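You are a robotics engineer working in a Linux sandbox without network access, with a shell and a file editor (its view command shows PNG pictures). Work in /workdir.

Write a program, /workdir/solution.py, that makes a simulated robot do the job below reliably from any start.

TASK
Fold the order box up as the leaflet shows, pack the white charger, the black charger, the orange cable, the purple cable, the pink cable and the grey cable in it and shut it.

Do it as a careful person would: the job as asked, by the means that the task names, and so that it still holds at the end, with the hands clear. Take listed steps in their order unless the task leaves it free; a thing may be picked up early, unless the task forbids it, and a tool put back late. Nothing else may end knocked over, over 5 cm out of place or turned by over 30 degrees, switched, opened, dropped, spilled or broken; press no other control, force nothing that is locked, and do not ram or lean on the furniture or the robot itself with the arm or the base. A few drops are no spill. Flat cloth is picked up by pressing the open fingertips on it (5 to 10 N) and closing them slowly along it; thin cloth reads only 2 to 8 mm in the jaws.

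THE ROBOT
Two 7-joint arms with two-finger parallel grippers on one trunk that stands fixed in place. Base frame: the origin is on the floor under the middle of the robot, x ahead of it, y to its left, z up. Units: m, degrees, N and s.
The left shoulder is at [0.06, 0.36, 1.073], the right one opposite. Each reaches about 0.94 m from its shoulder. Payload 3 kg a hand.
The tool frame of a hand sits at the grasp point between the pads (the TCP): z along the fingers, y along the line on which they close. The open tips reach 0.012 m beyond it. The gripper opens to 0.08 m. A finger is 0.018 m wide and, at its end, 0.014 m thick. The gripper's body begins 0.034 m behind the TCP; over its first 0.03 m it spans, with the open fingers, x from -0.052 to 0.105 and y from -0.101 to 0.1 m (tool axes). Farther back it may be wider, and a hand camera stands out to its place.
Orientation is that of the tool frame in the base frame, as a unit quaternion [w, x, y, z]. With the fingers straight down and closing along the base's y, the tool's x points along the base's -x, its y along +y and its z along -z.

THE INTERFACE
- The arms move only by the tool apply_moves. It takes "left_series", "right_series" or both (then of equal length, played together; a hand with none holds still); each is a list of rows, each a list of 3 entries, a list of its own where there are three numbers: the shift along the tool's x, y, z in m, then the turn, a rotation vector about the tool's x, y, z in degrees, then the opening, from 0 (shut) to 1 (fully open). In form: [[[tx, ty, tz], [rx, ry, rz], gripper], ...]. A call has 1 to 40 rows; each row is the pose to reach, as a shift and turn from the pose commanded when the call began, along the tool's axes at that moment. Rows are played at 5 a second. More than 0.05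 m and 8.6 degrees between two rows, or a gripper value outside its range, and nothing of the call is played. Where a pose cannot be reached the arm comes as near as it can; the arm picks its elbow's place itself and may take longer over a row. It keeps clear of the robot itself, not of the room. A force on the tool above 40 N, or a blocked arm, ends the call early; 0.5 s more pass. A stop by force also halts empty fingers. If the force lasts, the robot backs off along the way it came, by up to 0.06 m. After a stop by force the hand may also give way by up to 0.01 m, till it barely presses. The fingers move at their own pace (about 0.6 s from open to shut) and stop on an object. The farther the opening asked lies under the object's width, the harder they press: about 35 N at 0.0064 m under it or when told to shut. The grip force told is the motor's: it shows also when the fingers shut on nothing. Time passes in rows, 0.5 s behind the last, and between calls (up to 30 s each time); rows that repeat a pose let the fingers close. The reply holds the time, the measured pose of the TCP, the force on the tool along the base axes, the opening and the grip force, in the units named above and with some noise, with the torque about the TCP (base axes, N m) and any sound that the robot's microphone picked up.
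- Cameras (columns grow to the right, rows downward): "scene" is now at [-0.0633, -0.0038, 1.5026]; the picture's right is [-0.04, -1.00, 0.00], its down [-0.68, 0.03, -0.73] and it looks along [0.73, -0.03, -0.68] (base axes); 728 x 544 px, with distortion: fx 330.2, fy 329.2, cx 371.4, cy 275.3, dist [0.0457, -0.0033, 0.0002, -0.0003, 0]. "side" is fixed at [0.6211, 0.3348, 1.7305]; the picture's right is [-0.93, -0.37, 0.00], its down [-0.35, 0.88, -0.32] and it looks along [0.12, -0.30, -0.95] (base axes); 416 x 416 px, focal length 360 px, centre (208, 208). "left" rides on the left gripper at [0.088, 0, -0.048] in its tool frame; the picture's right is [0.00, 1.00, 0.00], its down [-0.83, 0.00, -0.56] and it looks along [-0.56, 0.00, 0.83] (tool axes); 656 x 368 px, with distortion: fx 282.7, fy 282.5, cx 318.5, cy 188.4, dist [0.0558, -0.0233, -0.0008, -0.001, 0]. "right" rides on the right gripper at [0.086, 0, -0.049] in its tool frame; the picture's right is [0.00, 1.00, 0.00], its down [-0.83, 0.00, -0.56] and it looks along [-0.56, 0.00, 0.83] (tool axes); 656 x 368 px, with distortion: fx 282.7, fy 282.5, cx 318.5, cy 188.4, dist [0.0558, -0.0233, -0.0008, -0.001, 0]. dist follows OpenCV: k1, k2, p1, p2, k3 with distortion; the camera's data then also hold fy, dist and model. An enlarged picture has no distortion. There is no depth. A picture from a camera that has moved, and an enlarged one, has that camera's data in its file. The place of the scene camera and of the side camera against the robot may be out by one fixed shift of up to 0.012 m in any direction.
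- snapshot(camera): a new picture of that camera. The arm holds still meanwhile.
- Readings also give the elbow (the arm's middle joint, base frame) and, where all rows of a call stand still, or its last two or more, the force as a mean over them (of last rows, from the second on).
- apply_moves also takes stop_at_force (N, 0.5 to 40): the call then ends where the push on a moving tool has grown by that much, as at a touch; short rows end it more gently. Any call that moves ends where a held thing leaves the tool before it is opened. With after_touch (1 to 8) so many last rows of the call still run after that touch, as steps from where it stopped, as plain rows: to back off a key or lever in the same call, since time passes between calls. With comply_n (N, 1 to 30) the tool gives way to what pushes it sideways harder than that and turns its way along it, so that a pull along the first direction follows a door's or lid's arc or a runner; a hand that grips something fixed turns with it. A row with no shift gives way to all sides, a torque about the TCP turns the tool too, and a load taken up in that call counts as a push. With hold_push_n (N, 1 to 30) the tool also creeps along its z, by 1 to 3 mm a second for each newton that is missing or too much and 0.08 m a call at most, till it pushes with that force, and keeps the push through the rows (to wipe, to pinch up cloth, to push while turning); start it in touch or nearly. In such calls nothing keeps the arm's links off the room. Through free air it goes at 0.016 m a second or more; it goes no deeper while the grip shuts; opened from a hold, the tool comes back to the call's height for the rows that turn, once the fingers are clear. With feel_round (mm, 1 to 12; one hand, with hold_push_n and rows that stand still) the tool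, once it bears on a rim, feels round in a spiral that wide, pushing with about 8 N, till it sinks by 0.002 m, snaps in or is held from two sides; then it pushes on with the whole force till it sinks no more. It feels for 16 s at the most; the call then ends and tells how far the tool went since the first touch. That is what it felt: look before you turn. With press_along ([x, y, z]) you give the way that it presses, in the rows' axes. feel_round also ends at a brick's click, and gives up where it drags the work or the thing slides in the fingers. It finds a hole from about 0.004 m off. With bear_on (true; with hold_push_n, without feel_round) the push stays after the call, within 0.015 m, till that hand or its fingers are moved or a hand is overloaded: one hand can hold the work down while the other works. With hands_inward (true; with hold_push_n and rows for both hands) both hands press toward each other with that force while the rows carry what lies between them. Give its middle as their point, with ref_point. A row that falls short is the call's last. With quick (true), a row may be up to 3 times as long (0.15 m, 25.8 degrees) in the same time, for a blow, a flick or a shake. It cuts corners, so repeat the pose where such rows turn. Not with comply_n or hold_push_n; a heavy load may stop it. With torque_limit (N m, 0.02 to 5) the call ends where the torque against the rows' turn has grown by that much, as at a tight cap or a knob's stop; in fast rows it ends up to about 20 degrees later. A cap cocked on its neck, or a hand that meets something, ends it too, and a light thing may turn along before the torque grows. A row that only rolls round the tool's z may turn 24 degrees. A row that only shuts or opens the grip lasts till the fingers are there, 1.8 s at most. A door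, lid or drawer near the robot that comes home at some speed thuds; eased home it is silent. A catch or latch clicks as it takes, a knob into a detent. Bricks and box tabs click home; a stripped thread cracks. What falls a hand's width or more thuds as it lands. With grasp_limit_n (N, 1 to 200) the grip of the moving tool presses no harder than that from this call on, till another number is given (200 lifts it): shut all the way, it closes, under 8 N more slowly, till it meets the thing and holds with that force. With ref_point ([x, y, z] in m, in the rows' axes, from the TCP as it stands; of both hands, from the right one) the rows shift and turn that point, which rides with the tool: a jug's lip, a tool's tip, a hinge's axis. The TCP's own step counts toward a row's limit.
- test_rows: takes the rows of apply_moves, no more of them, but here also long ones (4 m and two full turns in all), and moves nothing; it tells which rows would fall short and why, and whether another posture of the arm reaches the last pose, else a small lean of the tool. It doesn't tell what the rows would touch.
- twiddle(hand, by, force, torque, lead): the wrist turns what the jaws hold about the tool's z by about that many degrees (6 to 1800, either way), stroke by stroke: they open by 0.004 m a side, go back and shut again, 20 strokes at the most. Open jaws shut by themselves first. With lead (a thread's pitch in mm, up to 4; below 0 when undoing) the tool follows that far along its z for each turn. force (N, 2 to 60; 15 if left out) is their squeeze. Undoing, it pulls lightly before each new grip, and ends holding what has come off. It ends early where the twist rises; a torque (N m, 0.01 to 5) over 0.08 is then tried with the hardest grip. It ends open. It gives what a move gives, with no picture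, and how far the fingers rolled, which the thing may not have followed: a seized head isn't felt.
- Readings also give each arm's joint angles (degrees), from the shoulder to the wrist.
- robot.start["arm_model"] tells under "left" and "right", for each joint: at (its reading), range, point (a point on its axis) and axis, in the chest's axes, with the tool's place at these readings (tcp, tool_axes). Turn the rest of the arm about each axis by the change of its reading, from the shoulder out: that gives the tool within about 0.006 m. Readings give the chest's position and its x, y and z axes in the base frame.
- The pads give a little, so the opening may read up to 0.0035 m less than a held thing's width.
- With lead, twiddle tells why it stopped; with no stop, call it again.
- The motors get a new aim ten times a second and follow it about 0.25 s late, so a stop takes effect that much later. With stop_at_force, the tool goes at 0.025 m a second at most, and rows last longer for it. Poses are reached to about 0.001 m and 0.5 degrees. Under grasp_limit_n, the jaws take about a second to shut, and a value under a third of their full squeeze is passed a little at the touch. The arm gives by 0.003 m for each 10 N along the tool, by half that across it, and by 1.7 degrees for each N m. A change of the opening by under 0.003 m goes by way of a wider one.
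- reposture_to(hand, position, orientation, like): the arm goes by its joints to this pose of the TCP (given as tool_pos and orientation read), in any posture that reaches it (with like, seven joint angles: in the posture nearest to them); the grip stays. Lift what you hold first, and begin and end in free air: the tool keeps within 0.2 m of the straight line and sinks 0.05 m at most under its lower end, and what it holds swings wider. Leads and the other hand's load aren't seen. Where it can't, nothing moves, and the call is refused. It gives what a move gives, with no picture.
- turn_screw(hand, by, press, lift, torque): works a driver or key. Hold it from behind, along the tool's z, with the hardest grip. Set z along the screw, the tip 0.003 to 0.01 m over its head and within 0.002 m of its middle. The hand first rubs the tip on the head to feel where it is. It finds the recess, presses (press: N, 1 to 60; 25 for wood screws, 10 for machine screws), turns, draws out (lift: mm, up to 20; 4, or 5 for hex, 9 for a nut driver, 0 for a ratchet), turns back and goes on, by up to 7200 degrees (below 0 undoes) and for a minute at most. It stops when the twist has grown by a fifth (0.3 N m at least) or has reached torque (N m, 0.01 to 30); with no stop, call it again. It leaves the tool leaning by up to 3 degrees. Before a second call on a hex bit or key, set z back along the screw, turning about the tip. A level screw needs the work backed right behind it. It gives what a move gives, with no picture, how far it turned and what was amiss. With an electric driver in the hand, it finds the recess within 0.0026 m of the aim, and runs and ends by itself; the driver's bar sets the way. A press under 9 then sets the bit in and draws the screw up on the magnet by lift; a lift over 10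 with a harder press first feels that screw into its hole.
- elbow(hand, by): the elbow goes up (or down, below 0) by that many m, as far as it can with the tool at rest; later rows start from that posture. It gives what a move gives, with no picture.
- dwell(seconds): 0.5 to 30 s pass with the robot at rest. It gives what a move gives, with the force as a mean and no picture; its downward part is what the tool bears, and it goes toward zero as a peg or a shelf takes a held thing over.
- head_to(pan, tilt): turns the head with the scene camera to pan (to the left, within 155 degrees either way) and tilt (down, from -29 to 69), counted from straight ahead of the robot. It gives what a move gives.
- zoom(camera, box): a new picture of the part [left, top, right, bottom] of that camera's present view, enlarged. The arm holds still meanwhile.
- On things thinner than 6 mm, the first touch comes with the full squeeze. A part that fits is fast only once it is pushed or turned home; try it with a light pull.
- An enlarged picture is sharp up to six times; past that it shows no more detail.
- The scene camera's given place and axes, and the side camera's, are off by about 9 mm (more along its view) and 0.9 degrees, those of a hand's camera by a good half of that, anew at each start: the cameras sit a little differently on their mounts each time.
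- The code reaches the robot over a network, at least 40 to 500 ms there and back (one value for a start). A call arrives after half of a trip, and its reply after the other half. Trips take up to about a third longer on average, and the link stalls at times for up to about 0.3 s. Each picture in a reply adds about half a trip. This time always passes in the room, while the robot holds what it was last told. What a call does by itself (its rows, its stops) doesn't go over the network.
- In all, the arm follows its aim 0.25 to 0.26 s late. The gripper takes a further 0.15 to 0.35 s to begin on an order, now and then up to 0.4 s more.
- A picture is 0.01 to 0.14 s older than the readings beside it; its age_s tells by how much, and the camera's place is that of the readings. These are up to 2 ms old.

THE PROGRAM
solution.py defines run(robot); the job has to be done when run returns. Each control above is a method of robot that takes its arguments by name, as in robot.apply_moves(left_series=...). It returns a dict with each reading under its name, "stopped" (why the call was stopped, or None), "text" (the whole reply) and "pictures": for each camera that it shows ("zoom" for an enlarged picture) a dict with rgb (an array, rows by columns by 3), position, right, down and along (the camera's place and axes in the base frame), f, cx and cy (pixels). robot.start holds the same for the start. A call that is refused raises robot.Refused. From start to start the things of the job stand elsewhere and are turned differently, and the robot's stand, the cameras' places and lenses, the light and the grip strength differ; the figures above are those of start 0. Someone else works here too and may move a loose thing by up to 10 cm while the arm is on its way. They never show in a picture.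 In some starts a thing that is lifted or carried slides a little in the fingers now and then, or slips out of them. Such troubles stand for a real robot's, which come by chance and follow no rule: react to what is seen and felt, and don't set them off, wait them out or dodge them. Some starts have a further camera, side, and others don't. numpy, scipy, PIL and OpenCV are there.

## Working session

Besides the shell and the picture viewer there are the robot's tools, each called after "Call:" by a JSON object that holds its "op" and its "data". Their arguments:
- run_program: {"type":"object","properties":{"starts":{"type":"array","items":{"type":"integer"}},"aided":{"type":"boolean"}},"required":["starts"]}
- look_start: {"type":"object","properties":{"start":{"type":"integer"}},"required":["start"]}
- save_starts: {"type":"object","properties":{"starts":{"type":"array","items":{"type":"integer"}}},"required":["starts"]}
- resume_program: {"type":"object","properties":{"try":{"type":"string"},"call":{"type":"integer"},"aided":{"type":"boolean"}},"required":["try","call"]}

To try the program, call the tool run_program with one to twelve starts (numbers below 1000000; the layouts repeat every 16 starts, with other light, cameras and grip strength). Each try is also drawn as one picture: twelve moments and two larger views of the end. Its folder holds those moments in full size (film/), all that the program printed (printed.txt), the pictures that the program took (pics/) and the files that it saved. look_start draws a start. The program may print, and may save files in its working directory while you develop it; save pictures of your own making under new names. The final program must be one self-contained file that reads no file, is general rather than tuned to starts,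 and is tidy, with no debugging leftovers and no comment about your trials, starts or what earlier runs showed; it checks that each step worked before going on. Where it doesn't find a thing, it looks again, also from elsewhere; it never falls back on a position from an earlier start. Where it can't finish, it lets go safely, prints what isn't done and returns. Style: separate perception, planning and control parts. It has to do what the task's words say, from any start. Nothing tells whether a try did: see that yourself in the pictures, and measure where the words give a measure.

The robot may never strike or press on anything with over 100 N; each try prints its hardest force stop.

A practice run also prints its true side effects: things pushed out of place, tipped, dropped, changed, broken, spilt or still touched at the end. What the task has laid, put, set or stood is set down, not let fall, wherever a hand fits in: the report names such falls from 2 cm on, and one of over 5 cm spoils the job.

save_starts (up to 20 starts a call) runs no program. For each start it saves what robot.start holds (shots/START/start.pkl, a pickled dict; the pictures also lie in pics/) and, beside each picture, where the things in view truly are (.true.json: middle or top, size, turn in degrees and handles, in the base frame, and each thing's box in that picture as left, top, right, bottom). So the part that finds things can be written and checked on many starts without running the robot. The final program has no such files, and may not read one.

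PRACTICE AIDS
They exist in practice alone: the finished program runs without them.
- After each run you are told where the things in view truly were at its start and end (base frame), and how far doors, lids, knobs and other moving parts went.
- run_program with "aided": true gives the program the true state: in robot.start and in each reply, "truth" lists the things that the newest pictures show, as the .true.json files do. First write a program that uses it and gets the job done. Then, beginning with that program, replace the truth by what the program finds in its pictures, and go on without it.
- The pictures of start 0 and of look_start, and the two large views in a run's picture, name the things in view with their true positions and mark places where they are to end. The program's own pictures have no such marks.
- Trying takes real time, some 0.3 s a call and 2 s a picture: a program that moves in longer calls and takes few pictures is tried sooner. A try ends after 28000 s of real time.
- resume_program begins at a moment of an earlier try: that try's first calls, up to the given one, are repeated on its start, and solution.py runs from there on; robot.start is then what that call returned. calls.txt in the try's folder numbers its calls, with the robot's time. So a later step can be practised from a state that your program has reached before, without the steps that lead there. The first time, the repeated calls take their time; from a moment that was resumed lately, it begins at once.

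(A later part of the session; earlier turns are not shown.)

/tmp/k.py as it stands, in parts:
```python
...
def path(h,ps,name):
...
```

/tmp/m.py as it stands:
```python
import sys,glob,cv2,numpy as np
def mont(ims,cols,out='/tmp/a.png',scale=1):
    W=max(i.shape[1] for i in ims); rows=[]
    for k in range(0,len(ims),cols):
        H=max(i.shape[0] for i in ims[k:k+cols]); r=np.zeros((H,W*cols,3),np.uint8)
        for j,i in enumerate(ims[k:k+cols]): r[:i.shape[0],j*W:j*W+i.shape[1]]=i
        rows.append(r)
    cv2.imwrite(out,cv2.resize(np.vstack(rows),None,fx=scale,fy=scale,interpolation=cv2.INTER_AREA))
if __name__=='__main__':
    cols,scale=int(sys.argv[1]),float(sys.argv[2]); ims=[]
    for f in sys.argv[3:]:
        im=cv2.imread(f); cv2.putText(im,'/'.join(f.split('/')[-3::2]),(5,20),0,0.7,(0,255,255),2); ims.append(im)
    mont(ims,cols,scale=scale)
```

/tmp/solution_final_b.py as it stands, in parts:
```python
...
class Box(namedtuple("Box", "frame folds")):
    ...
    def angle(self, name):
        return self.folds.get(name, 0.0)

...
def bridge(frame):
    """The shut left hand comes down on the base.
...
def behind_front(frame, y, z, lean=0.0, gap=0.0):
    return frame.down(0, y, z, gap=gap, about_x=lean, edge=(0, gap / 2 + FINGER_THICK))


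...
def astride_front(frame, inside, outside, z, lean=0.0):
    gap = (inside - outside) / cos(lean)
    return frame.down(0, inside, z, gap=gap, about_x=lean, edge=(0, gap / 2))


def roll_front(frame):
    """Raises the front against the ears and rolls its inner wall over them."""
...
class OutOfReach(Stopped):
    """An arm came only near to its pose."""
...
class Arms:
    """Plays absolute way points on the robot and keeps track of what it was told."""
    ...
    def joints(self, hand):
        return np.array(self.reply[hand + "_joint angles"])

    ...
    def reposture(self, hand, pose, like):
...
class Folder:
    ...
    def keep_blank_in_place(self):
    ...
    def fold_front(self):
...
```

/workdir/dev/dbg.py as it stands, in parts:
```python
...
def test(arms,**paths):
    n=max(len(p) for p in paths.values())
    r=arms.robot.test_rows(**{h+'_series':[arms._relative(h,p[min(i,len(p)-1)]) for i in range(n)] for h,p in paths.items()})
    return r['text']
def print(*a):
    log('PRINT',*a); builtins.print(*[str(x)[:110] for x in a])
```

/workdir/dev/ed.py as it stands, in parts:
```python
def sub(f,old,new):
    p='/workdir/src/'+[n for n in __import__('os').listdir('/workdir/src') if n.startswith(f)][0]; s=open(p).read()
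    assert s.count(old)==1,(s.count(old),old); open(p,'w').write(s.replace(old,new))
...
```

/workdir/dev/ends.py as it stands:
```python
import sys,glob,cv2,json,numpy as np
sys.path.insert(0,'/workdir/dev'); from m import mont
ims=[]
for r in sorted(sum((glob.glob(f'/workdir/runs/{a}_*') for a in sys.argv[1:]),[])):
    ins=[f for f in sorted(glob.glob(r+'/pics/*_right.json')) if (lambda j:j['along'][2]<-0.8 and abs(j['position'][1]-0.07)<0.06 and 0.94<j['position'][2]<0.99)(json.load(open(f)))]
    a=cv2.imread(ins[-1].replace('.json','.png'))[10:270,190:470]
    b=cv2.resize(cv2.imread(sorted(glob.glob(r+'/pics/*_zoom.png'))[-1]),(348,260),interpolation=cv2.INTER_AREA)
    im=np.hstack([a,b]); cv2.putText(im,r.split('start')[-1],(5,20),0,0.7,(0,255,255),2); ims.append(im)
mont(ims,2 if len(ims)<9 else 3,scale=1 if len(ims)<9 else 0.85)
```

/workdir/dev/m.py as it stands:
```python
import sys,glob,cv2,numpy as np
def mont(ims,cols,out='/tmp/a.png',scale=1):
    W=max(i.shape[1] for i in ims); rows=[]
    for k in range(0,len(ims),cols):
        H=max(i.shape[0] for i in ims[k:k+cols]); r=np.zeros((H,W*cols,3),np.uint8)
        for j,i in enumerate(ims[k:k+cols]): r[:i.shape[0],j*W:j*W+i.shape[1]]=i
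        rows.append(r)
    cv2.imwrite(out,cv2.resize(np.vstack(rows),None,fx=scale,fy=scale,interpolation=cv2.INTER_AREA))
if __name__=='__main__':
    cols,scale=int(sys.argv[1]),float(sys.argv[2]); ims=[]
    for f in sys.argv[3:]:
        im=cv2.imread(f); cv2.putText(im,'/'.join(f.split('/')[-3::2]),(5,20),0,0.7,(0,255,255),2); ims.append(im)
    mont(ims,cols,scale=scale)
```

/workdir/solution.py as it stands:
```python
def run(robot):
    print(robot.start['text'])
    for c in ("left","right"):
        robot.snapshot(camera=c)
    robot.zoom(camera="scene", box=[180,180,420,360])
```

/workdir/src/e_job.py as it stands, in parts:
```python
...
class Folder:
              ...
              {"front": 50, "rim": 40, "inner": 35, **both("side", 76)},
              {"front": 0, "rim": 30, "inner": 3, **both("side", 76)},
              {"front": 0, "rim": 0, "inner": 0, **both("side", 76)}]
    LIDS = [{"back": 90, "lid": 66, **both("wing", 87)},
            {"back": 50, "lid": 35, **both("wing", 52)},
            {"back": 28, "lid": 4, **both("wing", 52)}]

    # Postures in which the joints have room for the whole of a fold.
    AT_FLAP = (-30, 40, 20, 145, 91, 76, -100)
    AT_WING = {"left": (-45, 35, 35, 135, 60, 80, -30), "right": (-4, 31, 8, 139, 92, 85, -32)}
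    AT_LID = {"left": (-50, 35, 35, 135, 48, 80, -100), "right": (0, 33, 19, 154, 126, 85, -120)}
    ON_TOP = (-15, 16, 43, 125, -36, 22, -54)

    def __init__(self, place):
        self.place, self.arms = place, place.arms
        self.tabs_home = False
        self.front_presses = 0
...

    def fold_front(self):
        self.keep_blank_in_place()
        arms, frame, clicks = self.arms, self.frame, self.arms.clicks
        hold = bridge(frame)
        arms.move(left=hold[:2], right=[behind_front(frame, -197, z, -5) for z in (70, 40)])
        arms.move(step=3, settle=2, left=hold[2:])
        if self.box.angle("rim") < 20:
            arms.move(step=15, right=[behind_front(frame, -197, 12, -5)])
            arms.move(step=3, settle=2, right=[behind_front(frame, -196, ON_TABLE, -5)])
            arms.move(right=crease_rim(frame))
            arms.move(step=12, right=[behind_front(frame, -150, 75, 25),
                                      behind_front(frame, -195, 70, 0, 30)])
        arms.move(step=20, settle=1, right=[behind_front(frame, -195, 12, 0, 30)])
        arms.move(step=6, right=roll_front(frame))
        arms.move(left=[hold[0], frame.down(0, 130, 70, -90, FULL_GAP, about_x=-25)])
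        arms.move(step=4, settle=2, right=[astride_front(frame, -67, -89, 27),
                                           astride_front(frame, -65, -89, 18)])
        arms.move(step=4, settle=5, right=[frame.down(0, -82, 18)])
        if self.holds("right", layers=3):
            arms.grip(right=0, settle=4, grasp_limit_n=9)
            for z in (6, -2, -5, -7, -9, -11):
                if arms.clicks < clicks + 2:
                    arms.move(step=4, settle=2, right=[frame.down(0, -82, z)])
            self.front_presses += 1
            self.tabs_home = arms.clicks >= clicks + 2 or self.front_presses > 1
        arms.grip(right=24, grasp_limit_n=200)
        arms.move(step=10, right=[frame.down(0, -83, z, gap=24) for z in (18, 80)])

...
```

Call:
{"op": "resume_program", "data": {"try": "072_start402", "call": 117}}

```text
start 402: the program ran to its end; ended at 361 s after 3 calls; force stops 0; side effects: order box inner is still touched; order box right back ear is still touched; order box left back ear is still touched; picture: runs/076_start402/film.png
truly, at the start (base frame, m): order box middle [0.726, 0.013, 0.741], turned 8.0 degrees; white charger middle [0.91, -0.201, 0.752], turned -64.0 degrees; order box inside top [0.725, 0.014, 0.743], turned 8.0 degrees; black charger middle [0.62, -0.296, 0.752], turned -2.0 degrees; orange cable middle [0.661, -0.453, 0.749], turned -118.0 degrees; purple cable middle [0.867, -0.306, 0.749], turned -79.0 degrees; pink cable middle [0.776, -0.293, 0.749], turned 168.0 degrees; grey cable middle [0.639, -0.378, 0.749], turned 163.0 degrees; order box left back ear middle [0.595, 0.106, 0.741], turned to 0.0 degrees (shut 90.0, open 0.0); order box left side middle [0.61, -0.004, 0.741], turned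 to 0.0 degrees (shut 90.0, open 0.0); order box left lid wing middle [0.589, 0.217, 0.741], turned to 0.0 degrees (shut 90.0, open 0.0); order box left front ear middle [0.626, -0.115, 0.741], turned to -0.0 degrees (shut 90.0, open 0.0); order box back wall middle [0.71, 0.123, 0.741], turned to -0.0 degrees (shut 90.0, open 0.0); order box lid middle [0.695, 0.229, 0.741], turned to 0.0 degrees (shut 90.0, open 0.0); order box front wall middle [0.742, -0.098, 0.741], turned to -0.0 degrees (shut 90.0, open 0.0); order box wall top middle [0.746, -0.126, 0.741], turned to -0.0 degrees (shut 90.0, open 0.0)
truly, at the end (base frame, m): order box middle [0.625, 0.053, 0.741], turned 21.0 degrees; white charger middle [0.7, -0.288, 0.752], turned -71.0 degrees; order box inside top [0.624, 0.055, 0.743], turned 21.0 degrees; black charger middle [0.62, -0.296, 0.752], turned -2.0 degrees; orange cable middle [0.661, -0.453, 0.749], turned -118.0 degrees; purple cable middle [0.792, -0.369, 0.749], turned -83.0 degrees; grey cable middle [0.639, -0.378, 0.749], turned 163.0 degrees; order box wall top middle [0.657, -0.03, 0.794], turned to 46.7 degrees (shut 90.0, open 0.0); order box inner wall middle [0.648, -0.006, 0.803], turned to 34.3 degrees (shut 90.0, open 0.0); order box front wall middle [0.657, -0.03, 0.767], turned to 84.5 degrees (shut 90.0, open 0.0); order box back wall middle [0.585, 0.157, 0.742], turned to 0.1 degrees (shut 90.0, open 0.0); order box left back ear middle [0.535, 0.092, 0.769], turned to 120.6 degrees (shut 90.0, open 0.0); order box right back ear middle [0.666, 0.142, 0.768], turned to 122.1 degrees (shut 90.0, open 0.0); order box left front ear middle [0.595, -0.048, 0.769], turned to 89.2 degrees (shut 90.0, open 0.0); order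 box right front ear middle [0.715, -0.002, 0.769], turned to 89.3 degrees (shut 90.0, open 0.0); order box left side middle [0.537, 0.019, 0.767], turned to 84.6 degrees (shut 90.0, open 0.0)
truly, parts that move: order box left back ear turns from 90 (shut) to 0 (open) degrees: 0 at the start, 0 to 124 on the way, 120.6 at the end; order box left side turns from 90 (shut) to 0 (open) degrees: 0 at the start, 0 to 85.8 on the way, 84.6 at the end; order box left lid wing turns from 90 (shut) to 0 (open) degrees: 0 at the start, 0 to 0 on the way, 0 at the end; order box left front ear turns from 90 (shut) to 0 (open) degrees: -0 at the start, -0 to 95.5 on the way, 89.2 at the end; order box back wall turns from 90 (shut) to 0 (open) degrees: -0 at the start, -0 to 0.2 on the way, 0.1 at the end; order box lid turns from 90 (shut) to 0 (open) degrees: 0 at the start, 0 to 0 on the way, 0 at the end; order box front wall turns from 90 (shut) to 0 (open) degrees: -0 at the start, -0 to 90.6 on the way, 84.5 at the end; order box wall top turns from 90 (shut) to 0 (open) degrees: -0 at the start, -0 to 71 on the way, 46.7 at the end
time_s: 359.2
left_tool_pos: [0.6041, 0.1052, 0.7585]
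left_orientation: [0.041, 0.571, 0.819, -0.03]
left_force: [0.3, 0.5, 3.8]
left_ft_torque: [0.01, 0.02, 0.0]
left_finger_gap: 0.0
left_grip_force: 34.1
left_joint angles: [47.7, 41.3, -21.3, 114.1, 40.3, 27.8, -74.0]
left_elbow: [0.2618, 0.1833, 1.2607]
right_tool_pos: [0.6556, -0.0343, 0.8093]
right_orientation: [-0.022, -0.177, 0.975, 0.13]
right_force: [-0.7, -1.5, 1.5]
right_ft_torque: [0.05, 0.02, 0.0]
right_finger_gap: 0.0449
right_grip_force: 0.0
right_joint angles: [37.4, 43.7, -12.8, 95.6, 35.0, 44.8, -18.2]
right_elbow: [0.2915, -0.2063, 1.2458]
right joints allow a turn about the tool's z of: [150.0, -240.0]
the right forearm leant on something, up to 10 N
chest position: [-0.0001, -0.0002, 1.0729]
chest axes: [[1.0, 0.0, 0.0001], [0.0, 1.0, 0.0001], [-0.0001, -0.0001, 1.0]]
head pan, tilt: [0.0, 45.0]
stops so far: 1
stopped in row 31 (right hand): the arm was blocked; the commanded pose is now the measured one
```

```bash
cd /workdir && ls runs/072_start402/pics/*.png | tail -22 | xargs -n1 basename | tr '\n' ' '; grep -n "meet the other" runs/057_start17/log.txt | cut -c1-250
```

```text
093_left.png 094_right.png 108_left.png 109_right.png 123_left.png 124_right.png 140_zoom.png 142_zoom.png 144_left.png 145_right.png 157_zoom.png 158_zoom.png 160_left.png 161_right.png 171_zoom.png 172_zoom.png 175_left.png 176_right.png 186_zoom.png 187_zoom.png 188_zoom.png 189_zoom.png 175:    !! ['right hand out of reach, approached as far as the arm can: row 5 (row 5: the arm would meet the other arm; short by 0.004 m and 2.0 degrees)']
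```

```bash
cd /workdir && P=runs/072_start402/pics; python3 dev/m.py 3 0.62 $P/140_zoom.png $P/157_zoom.png $P/171_zoom.png $P/145_right.png $P/161_right.png $P/176_right.png
```

```text
(no output)
```

View /tmp/a.png

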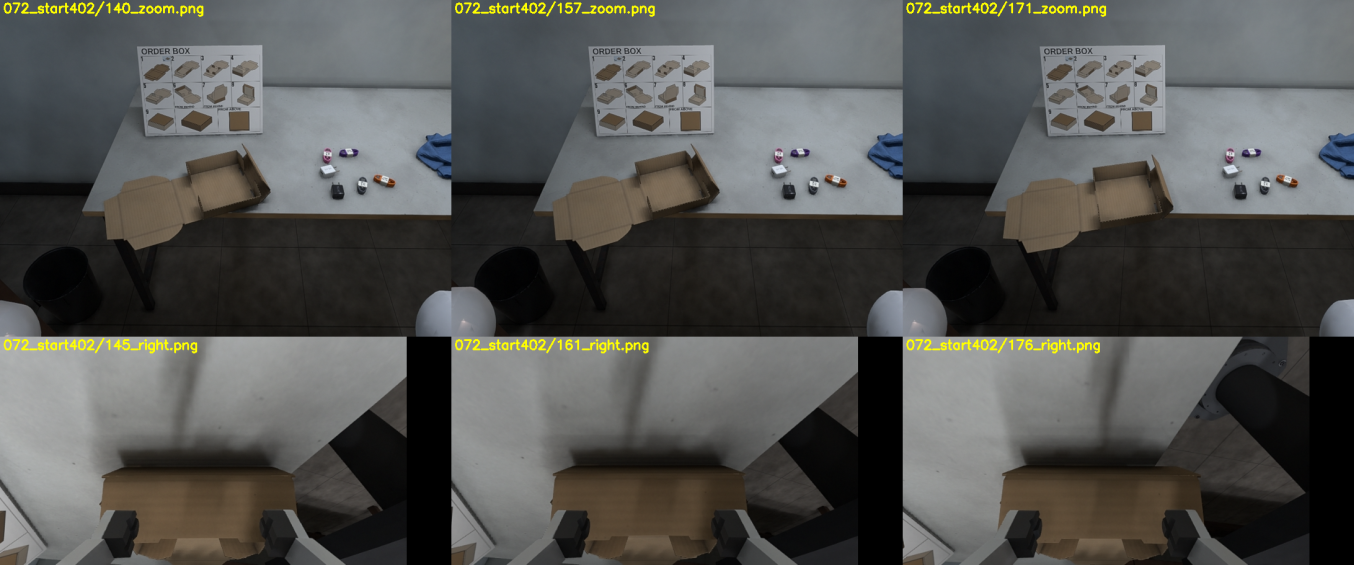

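```bash
cd /workdir && grep -n "== fold the front" runs/069_start223/log.txt && cat > dev/xclear.py <<'EOF'
def main(job):
    f=job.folder; arms=f.arms; frame=f.frame
    hold=bridge(frame)
    L={'l-10':(-10,18,24,134,5,23,-65),'l5':(5,17,9,135,14,23,-71),'l16':(16,17,0,134,20,24,-75),'l30':(30,18,-14,134,29,26,-82)}
    R={'r-26':(-26,54,55,99,-41,52,-65),'r-12':(-12,44,38,99,-21,46,-76),'r0':(0,39,23,99,-6,44,-85),'r19':(19,36,2,100,13,44,-96)}
    for ln,l in L.items():
        arms.reposture('left',arms.told['left'],l)
        for rn,r in R.items():
            arms.reposture('right',arms.told['right'],r)
            right=[behind_front(frame,-197,70,-5),behind_front(frame,-195,12,0,30)]+roll_front(frame)[3:23:5]+[astride_front(frame,-52,-94,62,15),astride_front(frame,-48,-90,53,15),astride_front(frame,-51,-89,39,15)]
            n=len(right)
            right+=[astride_front(frame,-51+d,-89+d,39,15) for d in range(5,70,5)]
            t=test(arms,left=[hold[0],hold[-1]],right=right)
            builtins.print(ln,rn,arms.joints('left')[0],arms.joints('right')[0],n,t[:170].replace('\n',' '))
EOF
c=$(grep -o "fold the front wall @[0-9]*" runs/069_start223/log.txt | cut -d@ -f2); dev/mk x=xclear from=069_start223:$c; echo $c
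```

```text
188:== fold the front wall @149
149
```

Call:
{"op": "resume_program", "data": {"try": "069_start223", "call": 149}}

```text
start 223: the program ran to its end; ended at 430 s after 36 calls; force stops 0; side effects: none; picture: runs/077_start223/film.png
truly, at the start (base frame, m): order box middle [0.673, 0.236, 0.741], turned -3.0 degrees; white charger middle [0.658, -0.037, 0.752], turned -133.0 degrees; order box inside top [0.673, 0.238, 0.743], turned -3.0 degrees; black charger middle [0.706, -0.199, 0.752], turned 160.0 degrees; orange cable middle [0.619, -0.123, 0.749], turned 150.0 degrees; purple cable middle [0.578, -0.016, 0.749], turned 82.0 degrees; pink cable middle [0.86, -0.05, 0.749], turned -108.0 degrees; grey cable middle [0.736, -0.054, 0.749], turned -68.0 degrees; order box left back ear middle [0.562, 0.353, 0.741], turned to 0.0 degrees (shut 90.0, open 0.0); order box left side middle [0.556, 0.241, 0.741], turned to 0.0 degrees (shut 90.0, open 0.0); order box back wall middle [0.678, 0.348, 0.741], turned to -0.0 degrees (shut 90.0, open 0.0); order box left lid wing middle [0.577, 0.462, 0.741], turned to 0.0 degrees (shut 90.0, open 0.0); order box left front ear middle [0.551, 0.129, 0.741], turned to -0.0 degrees (shut 90.0, open 0.0); order box lid middle [0.683, 0.454, 0.741], turned to 0.0 degrees (shut 90.0, open 0.0); order box front wall middle [0.668, 0.124, 0.741], turned to -0.0 degrees (shut 90.0, open 0.0); order box wall top middle [0.667, 0.096, 0.741], turned to -0.0 degrees (shut 90.0, open 0.0)
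truly, at the end (base frame, m): order box middle [0.631, 0.044, 0.742], turned 19.0 degrees; white charger middle [0.62, -0.322, 0.752], turned -169.0 degrees; order box inside top [0.63, 0.045, 0.743], turned 19.0 degrees; black charger middle [0.772, -0.26, 0.752], turned 180.0 degrees; orange cable middle [0.616, -0.26, 0.749], turned 163.0 degrees; purple cable middle [0.7, -0.273, 0.749], turned 57.0 degrees; pink cable middle [0.671, -0.37, 0.749], turned -127.0 degrees; grey cable middle [0.742, -0.331, 0.749], turned -91.0 degrees; order box inner wall middle [0.685, -0.115, 0.742], turned to 0.2 degrees (shut 90.0, open 0.0); order box wall top middle [0.676, -0.089, 0.742], turned to -0.1 degrees (shut 90.0, open 0.0); order box lid middle [0.56, 0.25, 0.741], turned to 0.0 degrees (shut 90.0, open 0.0); order box front wall middle [0.667, -0.062, 0.742], turned to 0.0 degrees (shut 90.0, open 0.0); order box right front ear middle [0.724, -0.012, 0.774], turned to 90.7 degrees (shut 90.0, open 0.0); order box left front ear middle [0.591, -0.057, 0.774], turned to 90.5 degrees (shut 90.0, open 0.0); order box back wall middle [0.594, 0.15, 0.742], turned to -0.0 degrees (shut 90.0, open 0.0); order box right back ear middle [0.671, 0.146, 0.773], turned to 88.9 degrees (shut 90.0, open 0.0)
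truly, parts that move: order box left back ear turns from 90 (shut) to 0 (open) degrees: 0 at the start, -2.9 to 135.1 on the way, 90.7 at the end; order box left side turns from 90 (shut) to 0 (open) degrees: 0 at the start, -0.2 to 75.1 on the way, 74.3 at the end; order box back wall turns from 90 (shut) to 0 (open) degrees: -0 at the start, -0.1 to 0.1 on the way, -0 at the end; order box left lid wing turns from 90 (shut) to 0 (open) degrees: 0 at the start, 0 to 0 on the way, 0 at the end; order box left front ear turns from 90 (shut) to 0 (open) degrees: -0 at the start, -2.9 to 133.7 on the way, 90.5 at the end; order box lid turns from 90 (shut) to 0 (open) degrees: 0 at the start, 0 to 0.2 on the way, 0 at the end; order box front wall turns from 90 (shut) to 0 (open) degrees: -0 at the start, -0.1 to -0 on the way, 0 at the end; order box wall top turns from 90 (shut) to 0 (open) degrees: -0 at the start, -0.2 to -0 on the way, -0.1 at the end
 of the arm re
l-10 r19 -9.2 17.0 9 right hand would fall short: row 15, 16, 17, 18, 19, 20, 21, 22 (row 15: the arm would meet the other arm; short by 0.008 m and 0.0 degrees; another posture of the arm re
l5 r-26 4.6 -23.6 9 right hand would fall short: row 14, 15, 16, 17, 18, 19, 20, 21, 22 (row 14: the arm would meet the other arm; short by 0.003 m and 0.0 degrees; another posture of the ar
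l5 r-12 4.5 -11.8 9 right hand would fall short: row 14, 15, 16, 17, 18, 19, 20, 21, 22 (row 14: the arm would meet the other arm; short by 0.003 m and 0.0 degrees; another posture of the ar
l5 r0 4.5 -0.2 9 right hand would fall short: row 14, 15, 16, 17, 18, 19, 20, 21, 22 (row 14: the arm would meet the other arm; short by 0.003 m and 0.0 degrees; another posture of the ar
l5 r19 4.5 17.4 9 right hand would fall short: row 14, 15, 16, 17, 18, 19, 20, 21, 22 (row 14: the arm would meet the other arm; short by 0.003 m and 0.0 degrees; another posture of the ar
l16 r-26 14.0 -23.7 9 right hand would fall short: row 15, 16, 17, 18, 19, 20, 21, 22 (row 15: the arm would meet the other arm; short by 0.007 m and 0.0 degrees; another posture of the arm re
l16 r-12 14.0 -11.8 9 right hand would fall short: row 15, 16, 17, 18, 19, 20, 21, 22 (row 15: the arm would meet the other arm; short by 0.007 m and 0.0 degrees; another posture of the arm re
l16 r0 14.0 -0.2 9 right hand would fall short: row 14, 15, 16, 17, 18, 19, 20, 21, 22 (row 14: the arm would meet the other arm; short by 0.006 m and 0.0 degrees; another posture of the ar
l16 r19 14.0 17.1 9 right hand would fall short: row 14, 15, 16, 17, 18, 19, 20, 21, 22 (row 14: the arm would meet the other arm; short by 0.004 m and 0.0 degrees; another posture of the ar
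l30 r-26 27.8 -23.7 9 right hand would fall short: row 15, 16, 17, 18, 19, 20, 21, 22 (row 15: the arm would meet the other arm; short by 0.007 m and 0.0 degrees; another posture of the arm re
l30 r-12 27.8 -11.9 9 right hand would fall short: row 14, 15, 16, 17, 18, 19, 20, 21, 22 (row 14: the arm would meet the other arm; short by 0.003 m and 0.0 degrees; another posture of the ar
l30 r0 27.8 -0.2 9 right hand would fall short: row 14, 15, 16, 17, 18, 19, 20, 21, 22 (row 14: the arm would meet the other arm; short by 0.005 m and 0.0 degrees; another posture of the ar
l30 r19 27.8 17.1 9 right hand would fall short: row 12, 13, 14, 15, 16, 17, 18, 19, 20, 21, 22 (row 12: the arm would meet the other arm; short by 0.004 m and 0.0 degrees; another posture o
```

```bash
cd /workdir && cat dev/ed.py && python3 - <<'EOF'
import sys; sys.path.insert(0,'dev'); from ed import *
sub('e_job','''    def fold_front(self):
        self.keep_blank_in_place()
        arms, frame, clicks = self.arms, self.frame, self.arms.clicks
''','''    def fold_front(self):
        if self.box.angle("front") < 20:    # a raised front leaves no room to grip a side
            self.keep_blank_in_place()
        arms, frame, clicks = self.arms, self.frame, self.arms.clicks
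        for hand in HANDS:
            arms.reposture(hand, arms.told[hand], self.ELBOWS_APART[hand])
''')
sub('e_job','''    AT_FLAP = (''','''    ELBOWS_APART = {"left": (10, 17, 5, 134, 17, 24, -73), "right": (-12, 44, 38, 99, -21, 46, -76)}
    AT_FLAP = (''')
EOF
cat > dev/xfront.py <<'EOF'
JOINTS=True
_mv=Arms.move; ONCE=[1]
def mv(self,*a,**k):
    import sys
    if ONCE and sys._getframe(1).f_code.co_name=='fold_front' and k.get('step')==6:
        ONCE.clear(); k['right']=k['right'][:CUT]; _mv(self,*a,**k); raise OutOfReach('practice')
    return _mv(self,*a,**k)
Arms.move=mv
CUT=30
EOF
awk 'length>100' src/*.py; dev/mk x=xfront from=069_start223:149 stop=crease
```

```text
def sub(f,old,new):
    p='/workdir/src/'+[n for n in __import__('os').listdir('/workdir/src') if n.startswith(f)][0]; s=open(p).read()
    assert s.count(old)==1,(s.count(old),old); open(p,'w').write(s.replace(old,new))
def cut(f,a,b,new):
    p='/workdir/src/'+[n for n in __import__('os').listdir('/workdir/src') if n.startswith(f)][0]; s=open(p).read()
    assert s.count(a)==1,(s.count(a),a); i=s.index(a); j=s.index(b,i+1) if b else len(s); open(p,'w').write(s[:i]+new+s[j:])
```

Call:
{"op": "resume_program", "data": {"try": "069_start223", "call": 149, "aided": true}}

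```text
start 223: the program ran to its end; ended at 506 s after 42 calls; force stops 0; side effects: none; picture: runs/078_start223/film.png
truly, at the start (base frame, m): order box middle [0.673, 0.236, 0.741], turned -3.0 degrees; white charger middle [0.658, -0.037, 0.752], turned -133.0 degrees; order box inside top [0.673, 0.238, 0.743], turned -3.0 degrees; black charger middle [0.706, -0.199, 0.752], turned 160.0 degrees; orange cable middle [0.619, -0.123, 0.749], turned 150.0 degrees; purple cable middle [0.578, -0.016, 0.749], turned 82.0 degrees; pink cable middle [0.86, -0.05, 0.749], turned -108.0 degrees; grey cable middle [0.736, -0.054, 0.749], turned -68.0 degrees; order box left back ear middle [0.562, 0.353, 0.741], turned to 0.0 degrees (shut 90.0, open 0.0); order box left side middle [0.556, 0.241, 0.741], turned to 0.0 degrees (shut 90.0, open 0.0); order box back wall middle [0.678, 0.348, 0.741], turned to -0.0 degrees (shut 90.0, open 0.0); order box left lid wing middle [0.577, 0.462, 0.741], turned to 0.0 degrees (shut 90.0, open 0.0); order box left front ear middle [0.551, 0.129, 0.741], turned to -0.0 degrees (shut 90.0, open 0.0); order box lid middle [0.683, 0.454, 0.741], turned to 0.0 degrees (shut 90.0, open 0.0); order box front wall middle [0.668, 0.124, 0.741], turned to -0.0 degrees (shut 90.0, open 0.0); order box wall top middle [0.667, 0.096, 0.741], turned to -0.0 degrees (shut 90.0, open 0.0)
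truly, at the end (base frame, m): order box middle [0.626, 0.058, 0.742], turned 19.0 degrees; white charger middle [0.62, -0.322, 0.752], turned -169.0 degrees; order box inside top [0.625, 0.06, 0.743], turned 19.0 degrees; black charger middle [0.772, -0.26, 0.752], turned 180.0 degrees; orange cable middle [0.616, -0.26, 0.749], turned 163.0 degrees; purple cable middle [0.7, -0.273, 0.749], turned 57.0 degrees; pink cable middle [0.671, -0.37, 0.749], turned -127.0 degrees; grey cable middle [0.742, -0.331, 0.749], turned -91.0 degrees; order box wall top middle [0.653, -0.021, 0.792], turned to 80.4 degrees (shut 90.0, open 0.0); order box front wall middle [0.654, -0.024, 0.767], turned to 89.5 degrees (shut 90.0, open 0.0); order box inner wall middle [0.652, -0.017, 0.768], turned to 98.6 degrees (shut 90.0, open 0.0); order box lid middle [0.554, 0.265, 0.741], turned to 0.0 degrees (shut 90.0, open 0.0); order box left front ear middle [0.594, -0.041, 0.767], turned to 89.6 degrees (shut 90.0, open 0.0); order box right front ear middle [0.712, 0.0, 0.767], turned to 89.6 degrees (shut 90.0, open 0.0); order box back wall middle [0.589, 0.164, 0.742], turned to -0.0 degrees (shut 90.0, open 0.0); order box left back ear middle [0.538, 0.116, 0.767], turned to 89.7 degrees (shut 90.0, open 0.0)
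truly, parts that move: order box left back ear turns from 90 (shut) to 0 (open) degrees: 0 at the start, 0 to 129.1 on the way, 89.7 at the end; order box left side turns from 90 (shut) to 0 (open) degrees: 0 at the start, 0 to 87.1 on the way, 86.1 at the end; order box back wall turns from 90 (shut) to 0 (open) degrees: -0 at the start, -0.8 to 0.3 on the way, -0 at the end; order box left lid wing turns from 90 (shut) to 0 (open) degrees: 0 at the start, 0 to 0 on the way, 0 at the end; order box left front ear turns from 90 (shut) to 0 (open) degrees: -0 at the start, -0 to 96 on the way, 89.6 at the end; order box lid turns from 90 (shut) to 0 (open) degrees: 0 at the start, 0 to 0 on the way, 0 at the end; order box front wall turns from 90 (shut) to 0 (open) degrees: -0 at the start, -0 to 90.7 on the way, 89.5 at the end; order box wall top turns from 90 (shut) to 0 (open) degrees: -0 at the start, -0.1 to 80.8 on the way, 80.4 at the end
Trouble while trying to fold the front wall: practice.
```

```bash
cd /workdir && cut -c1-215 runs/078_start223/log.txt | grep -v ITEMS
```

```text
== fold the front wall @149
150 t397 fold_front:1994 B631,44,19 LFE=90 RFE=91 RBE=89 | l:3,184,113 F0,-1,-1 g70.0 J11,17,4,134,17,24,-72
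151 t398 fold_front:1994 B631,44,19 LFE=90 RFE=91 RBE=89 | r:0,-158,114 F1,0,0 g69.6 J-11,44,36,98,-20,46,-78
152 t401 mv:2339 B631,44,19 LS=74 RS=74 LBE=91 RBE=89 | l:1,75,38 F0,0,1 g0.0 J22,35,2,118,9,23,-55 r:0,-210,53 F-1,1,0 g0.0 J11,44,8,97,-17,40,11
153 t406 mv:2339 B631,44,19 LS=87 RS=86 LBE=128 RBE=129 | l:1,54,17 F0,4,23 g0.0 J24,40,2,114,8,22,-54
154 t408 mv:2339 B631,44,19 LS=87 RS=86 LBE=128 RBE=129 | l:1,54,17 F-1,4,24 g0.0 J24,40,2,114,8,22,-54 r:1,-210,25 F0,0,1 g0.0 J11,47,8,96,-17,38,11
155 t410 mv:2339 B631,44,19 LS=87 RS=86 LBE=129 RBE=129 | l:1,54,17 F0,3,23 g0.0 J24,40,2,114,8,22,-54 r:0,-209,13 F-2,-1,3 g0.0 J12,49,8,95,-18,37,12
156 t415 mv:2339 B631,44,19 LFE=90 RFE=91 LBE=129 RBE=129 FW=11 WT=67 IW=14 | l:1,54,17 F-1,3,23 g0.0 J24,40,2,114,8,22,-54 r:-1,-148,73 F0,-2,1 g0.0 J-15,52,37,96,10,44,-15
157 t417 mv:2339 B631,44,19 LS=87 RS=86 LBE=129 RBE=129 WT=31 IW=2 | l:1,54,17 F0,2,22 g0.0 J24,40,2,114,8,22,-54 r:1,-224,84 F0,0,0 g30.2 J4,41,14,98,-14,43,6
158 t418 mv:2339 B631,44,19 LS=87 RS=86 LBE=129 RBE=129 WT=31 IW=2 | l:1,54,17 F-1,3,23 g0.0 J24,40,2,114,8,22,-54 r:1,-225,26 F-1,-1,0 g30.2 J5,48,12,96,-15,38,7
159 t428 mv:2338 B631,44,19 LFE=96 RFE=97 LBE=129 RBE=126 FW=91 WT=72 IW=23 | l:1,54,17 F-1,3,24 g0.0 J24,40,2,114,8,23,-54 r:1,-73,58 F1,0,6 g42.3 J4,48,26,96,-6,38,8
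160 t429 mv:2338 B631,44,19 LFE=94 RFE=94 LBE=129 RBE=124 FW=90 WT=71 IW=41 | l:1,54,17 F0,3,24 g0.0 J24,40,2,114,8,23,-54 r:1,-73,50 F2,1,6 g39.9 J5,49,25,96,-6,37,7
PRINT Trouble while trying to fold the front wall: practice.
161 t431 mv:2339 B625,56,19 LFE=88 RFE=88 LBE=91 RBE=89 FW=50 WT=39 IW=18 | l:1,48,64 F-1,0,-1 g0.0 J23,33,2,117,8,26,-53 r:1,-103,104 F0,1,1 g39.5 J2,42,27,98,-4,42,6
162 t437 mv:2339 B625,56,19  | l:-94,630,312 F0,1,0 g80.0 J-16,-33,-27,150,-16,60,-30 r:-499,-543,311 F-1,-1,0 g77.4 J-42,-30,-2,151,-1,59,-43
163 t439 park:1519 B625,56,19  | r:-499,-543,312 F0,0,0 g77.4 J-16,-33,-27,150,-17,61,-30
164 t439 find_box:1558 B625,56,19  |scene
    FIT s q0.67 [627.8  56.5 740.1] 19.7 err [ 2.8 -0.5] 0.7 
    FIT s q0.63 [628.   56.9 740.1] 19.8 err [ 3.1 -0.2] 0.8 
    FIT s q0.69 [628.5  56.4 740.1] 19.9 err [ 3.4 -0.8] 0.9 
    FIT s q0.65 [628.4  56.5 740.1] 19.9 err [ 3.4 -0.7] 0.9 
    FIT s q0.65 [628.6  56.5 740.1] 19.9 err [ 3.5 -0.8] 0.9 
165 t439 find_goods:1605 B625,56,19  |scene
166 t451 mv:2339 B625,56,19 LFE=88 RFE=88 RBE=89 FW=50 WT=39 IW=18 | l:0,183,112 F0,0,0 g70.0 J24,16,-10,136,26,25,-78 r:7,-160,113 F0,0,0 g70.2 J24,38,-3,96,17,46,-100
167 t451 look_from_ends:1913 B625,56,19 LFE=88 RFE=88 RBE=89 FW=50 WT=39 IW=18 |left
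168 t451 look_from_ends:1913 B625,56,19 LFE=88 RFE=88 RBE=89 FW=50 WT=39 IW=18 |right
    FIT l+r q0.71 [625.3  57.  740.1] 19.3 err [0.6 0.9] 0.3 
169 t453 fold_front:1994 B625,56,19 LFE=88 RFE=88 RBE=89 FW=50 WT=39 IW=18 | l:0,183,114 F0,0,-1 g70.0 J10,16,4,136,18,24,-73
170 t455 fold_front:1994 B625,56,19 LFE=88 RFE=88 RBE=89 FW=50 WT=39 IW=18 | r:6,-159,113 F-1,1,1 g70.2 J-10,45,37,97,-21,47,-78
171 t458 mv:2339 B625,56,19 LS=75 RS=75 LBE=91 RBE=89 FW=49 WT=43 IW=20 | l:1,78,39 F0,0,2 g0.0 J21,34,2,120,10,22,-57 r:1,-208,54 F0,0,0 g0.0 J12,44,8,97,-16,41,11
172 t463 mv:2339 B627,55,19 LS=86 RS=86 LBE=126 RBE=125 FW=51 WT=41 IW=19 | l:0,56,18 F1,3,22 g0.0 J23,38,2,116,9,21,-55
173 t465 mv:2339 B627,55,19 LS=86 RS=86 LBE=126 RBE=125 FW=50 WT=39 IW=18 | l:-1,56,18 F0,4,24 g0.0 J23,38,2,116,9,21,-55 r:0,-222,25 F0,0,0 g29.7 J8,48,11,96,-13,38,6
174 t473 mv:2339 B627,55,19 LFE=95 RFE=95 LBE=126 RBE=125 FW=90 WT=65 IW=33 | l:-1,56,18 F0,3,23 g0.0 J23,38,2,116,9,21,-55 r:0,-70,56 F1,-1,4 g44.0 J7,48,24,96,-4,38,7
175 t477 mv:2339 B627,55,20 LFE=89 RFE=89 LBE=126 RBE=125 FW=89 WT=54 IW=100 | l:0,57,18 F1,3,22 g0.0 J23,39,2,116,9,21,-55 r:0,-80,43 F-4,-7,14 g19.7 J13,48,17,95,-9,38,13
176 t480 mv:2339 B627,56,19 LFE=90 RFE=90 LBE=90 RBE=89 FW=89 WT=60 IW=100 | l:-1,138,83 F0,0,0 g80.0 J-11,26,30,133,41,13,-96
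    !! ['stopped in row 5 (right hand): the held thing left the tool; the commanded pose is now the measured one']
177 t480 mv:2339 B627,56,19 LFE=90 RFE=90 LBE=90 RBE=89 FW=89 WT=60 IW=102 | l:-1,138,83 F0,1,0 g80.0 J-11,26,30,133,41,13,-96 r:0,-80,37 F0,0,-1 g18.8 J16,48,15,94,-10,39,15
    !! ['stopped in row 1 (right hand): the held thing left the tool; the commanded pose is now the measured one']
178 t481 mv:2339 B627,56,19 LFE=90 RFE=90 LBE=90 RBE=89 FW=89 WT=61 IW=101 | l:-2,137,82 F0,1,0 g80.0 J-11,26,30,133,41,12,-96 r:0,-80,36 F1,1,4 g19.0 J15,48,15,94,-10,38,15
179 t484 mv:2339 B626,57,19 LFE=90 RFE=90 LBE=90 RBE=88 FW=89 WT=60 IW=99 | r:-1,-77,30 F0,0,1 g24.1 J20,49,12,93,-14,40,19
180 t486 mv:2339 B626,58,19 LFE=90 RFE=90 LBE=90 RBE=88 FW=90 WT=64 IW=116 | r:-1,-84,30 F0,0,0 g8.7 J19,49,12,93,-14,40,19
181 t488 mv:2339 B626,58,19 LFE=90 RFE=90 LBE=90 RBE=88 FW=90 WT=64 IW=116 | r:-1,-84,30 F0,0,0 g9.2 J19,49,12,93,-14,40,19
182 t490 mv:2339 B627,59,19 LFE=90 RFE=90 LBE=90 RBE=88 FW=90 WT=66 IW=114 | r:1,-83,24 F-2,-1,11 g9.3 J20,50,12,92,-14,40,19
183 t492 mv:2339 B627,59,19 LFE=90 RFE=90 LBE=90 RBE=88 FW=90 WT=69 IW=111 | r:1,-83,21 F-5,-1,19 g9.3 J20,50,11,92,-14,39,19
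184 t493 mv:2339 B627,59,19 LFE=90 RFE=90 LBE=90 RBE=88 FW=90 WT=72 IW=108 | r:1,-83,21 F-7,-2,23 g9.3 J20,50,11,92,-14,39,19
185 t494 mv:2339 B627,60,19 LFE=90 RFE=90 LBE=90 RBE=88 FW=90 WT=75 IW=105 | r:1,-84,20 F-7,-3,26 g9.3 J20,50,11,92,-14,38,19
186 t496 mv:2339 B627,60,19 tilt1 LFE=90 RFE=90 LBE=90 RBE=88 FW=90 WT=81 IW=100 | r:1,-84,20 F-7,-2,29 g9.4 J20,50,11,92,-14,38,19
    !! ['heard: click, click']
187 t498 mv:2339 B628,60,19 LFE=90 RFE=90 LBE=90 RBE=88 FW=90 WT=80 IW=99 | r:1,-84,20 F-1,0,4 g24.4 J20,50,11,92,-14,38,19
188 t501 mv:2339 B626,58,19 LFE=90 RFE=90 LBE=90 RBE=88 FW=90 WT=80 IW=99 | r:0,-84,93 F0,0,0 g24.4 J19,42,13,95,-12,45,18
189 t505 mv:2339 B626,58,19 LFE=90 RFE=90 LBE=90 FW=90 WT=80 IW=99 | l:-2,183,113 F0,0,0 g70.1 J2,16,11,137,14,23,-70 r:-1,-159,113 F0,0,0 g70.3 J-9,44,35,98,-19,46,-78
190 t505 look_from_ends:1913 B626,58,19 LFE=90 RFE=90 LBE=90 FW=90 WT=80 IW=99 |left
191 t505 look_from_ends:1913 B626,58,19 LFE=90 RFE=90 LBE=90 FW=90 WT=80 IW=99 |right
    FIT l+r q0.98 [625.7  59.3 740.1] 19.4 err [0.1 1.3] 0.4 
== crease the back wall and the flap @191
```

```bash
cd /workdir && dev/mk final && cp solution.py /tmp/solution_final_c.py && rm -rf /tmp/src_079 && cp -r src /tmp/src_079 && python3 dev/ends.py 072_start40[013-7] 2>&1 | tail -1; sed -i "s#glob.glob(f'/workdir/runs/{a}_\*')#glob.glob(f'/workdir/runs/{a}*')#" dev/ends.py
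```

```text
ValueError: max() iterable argument is empty
```

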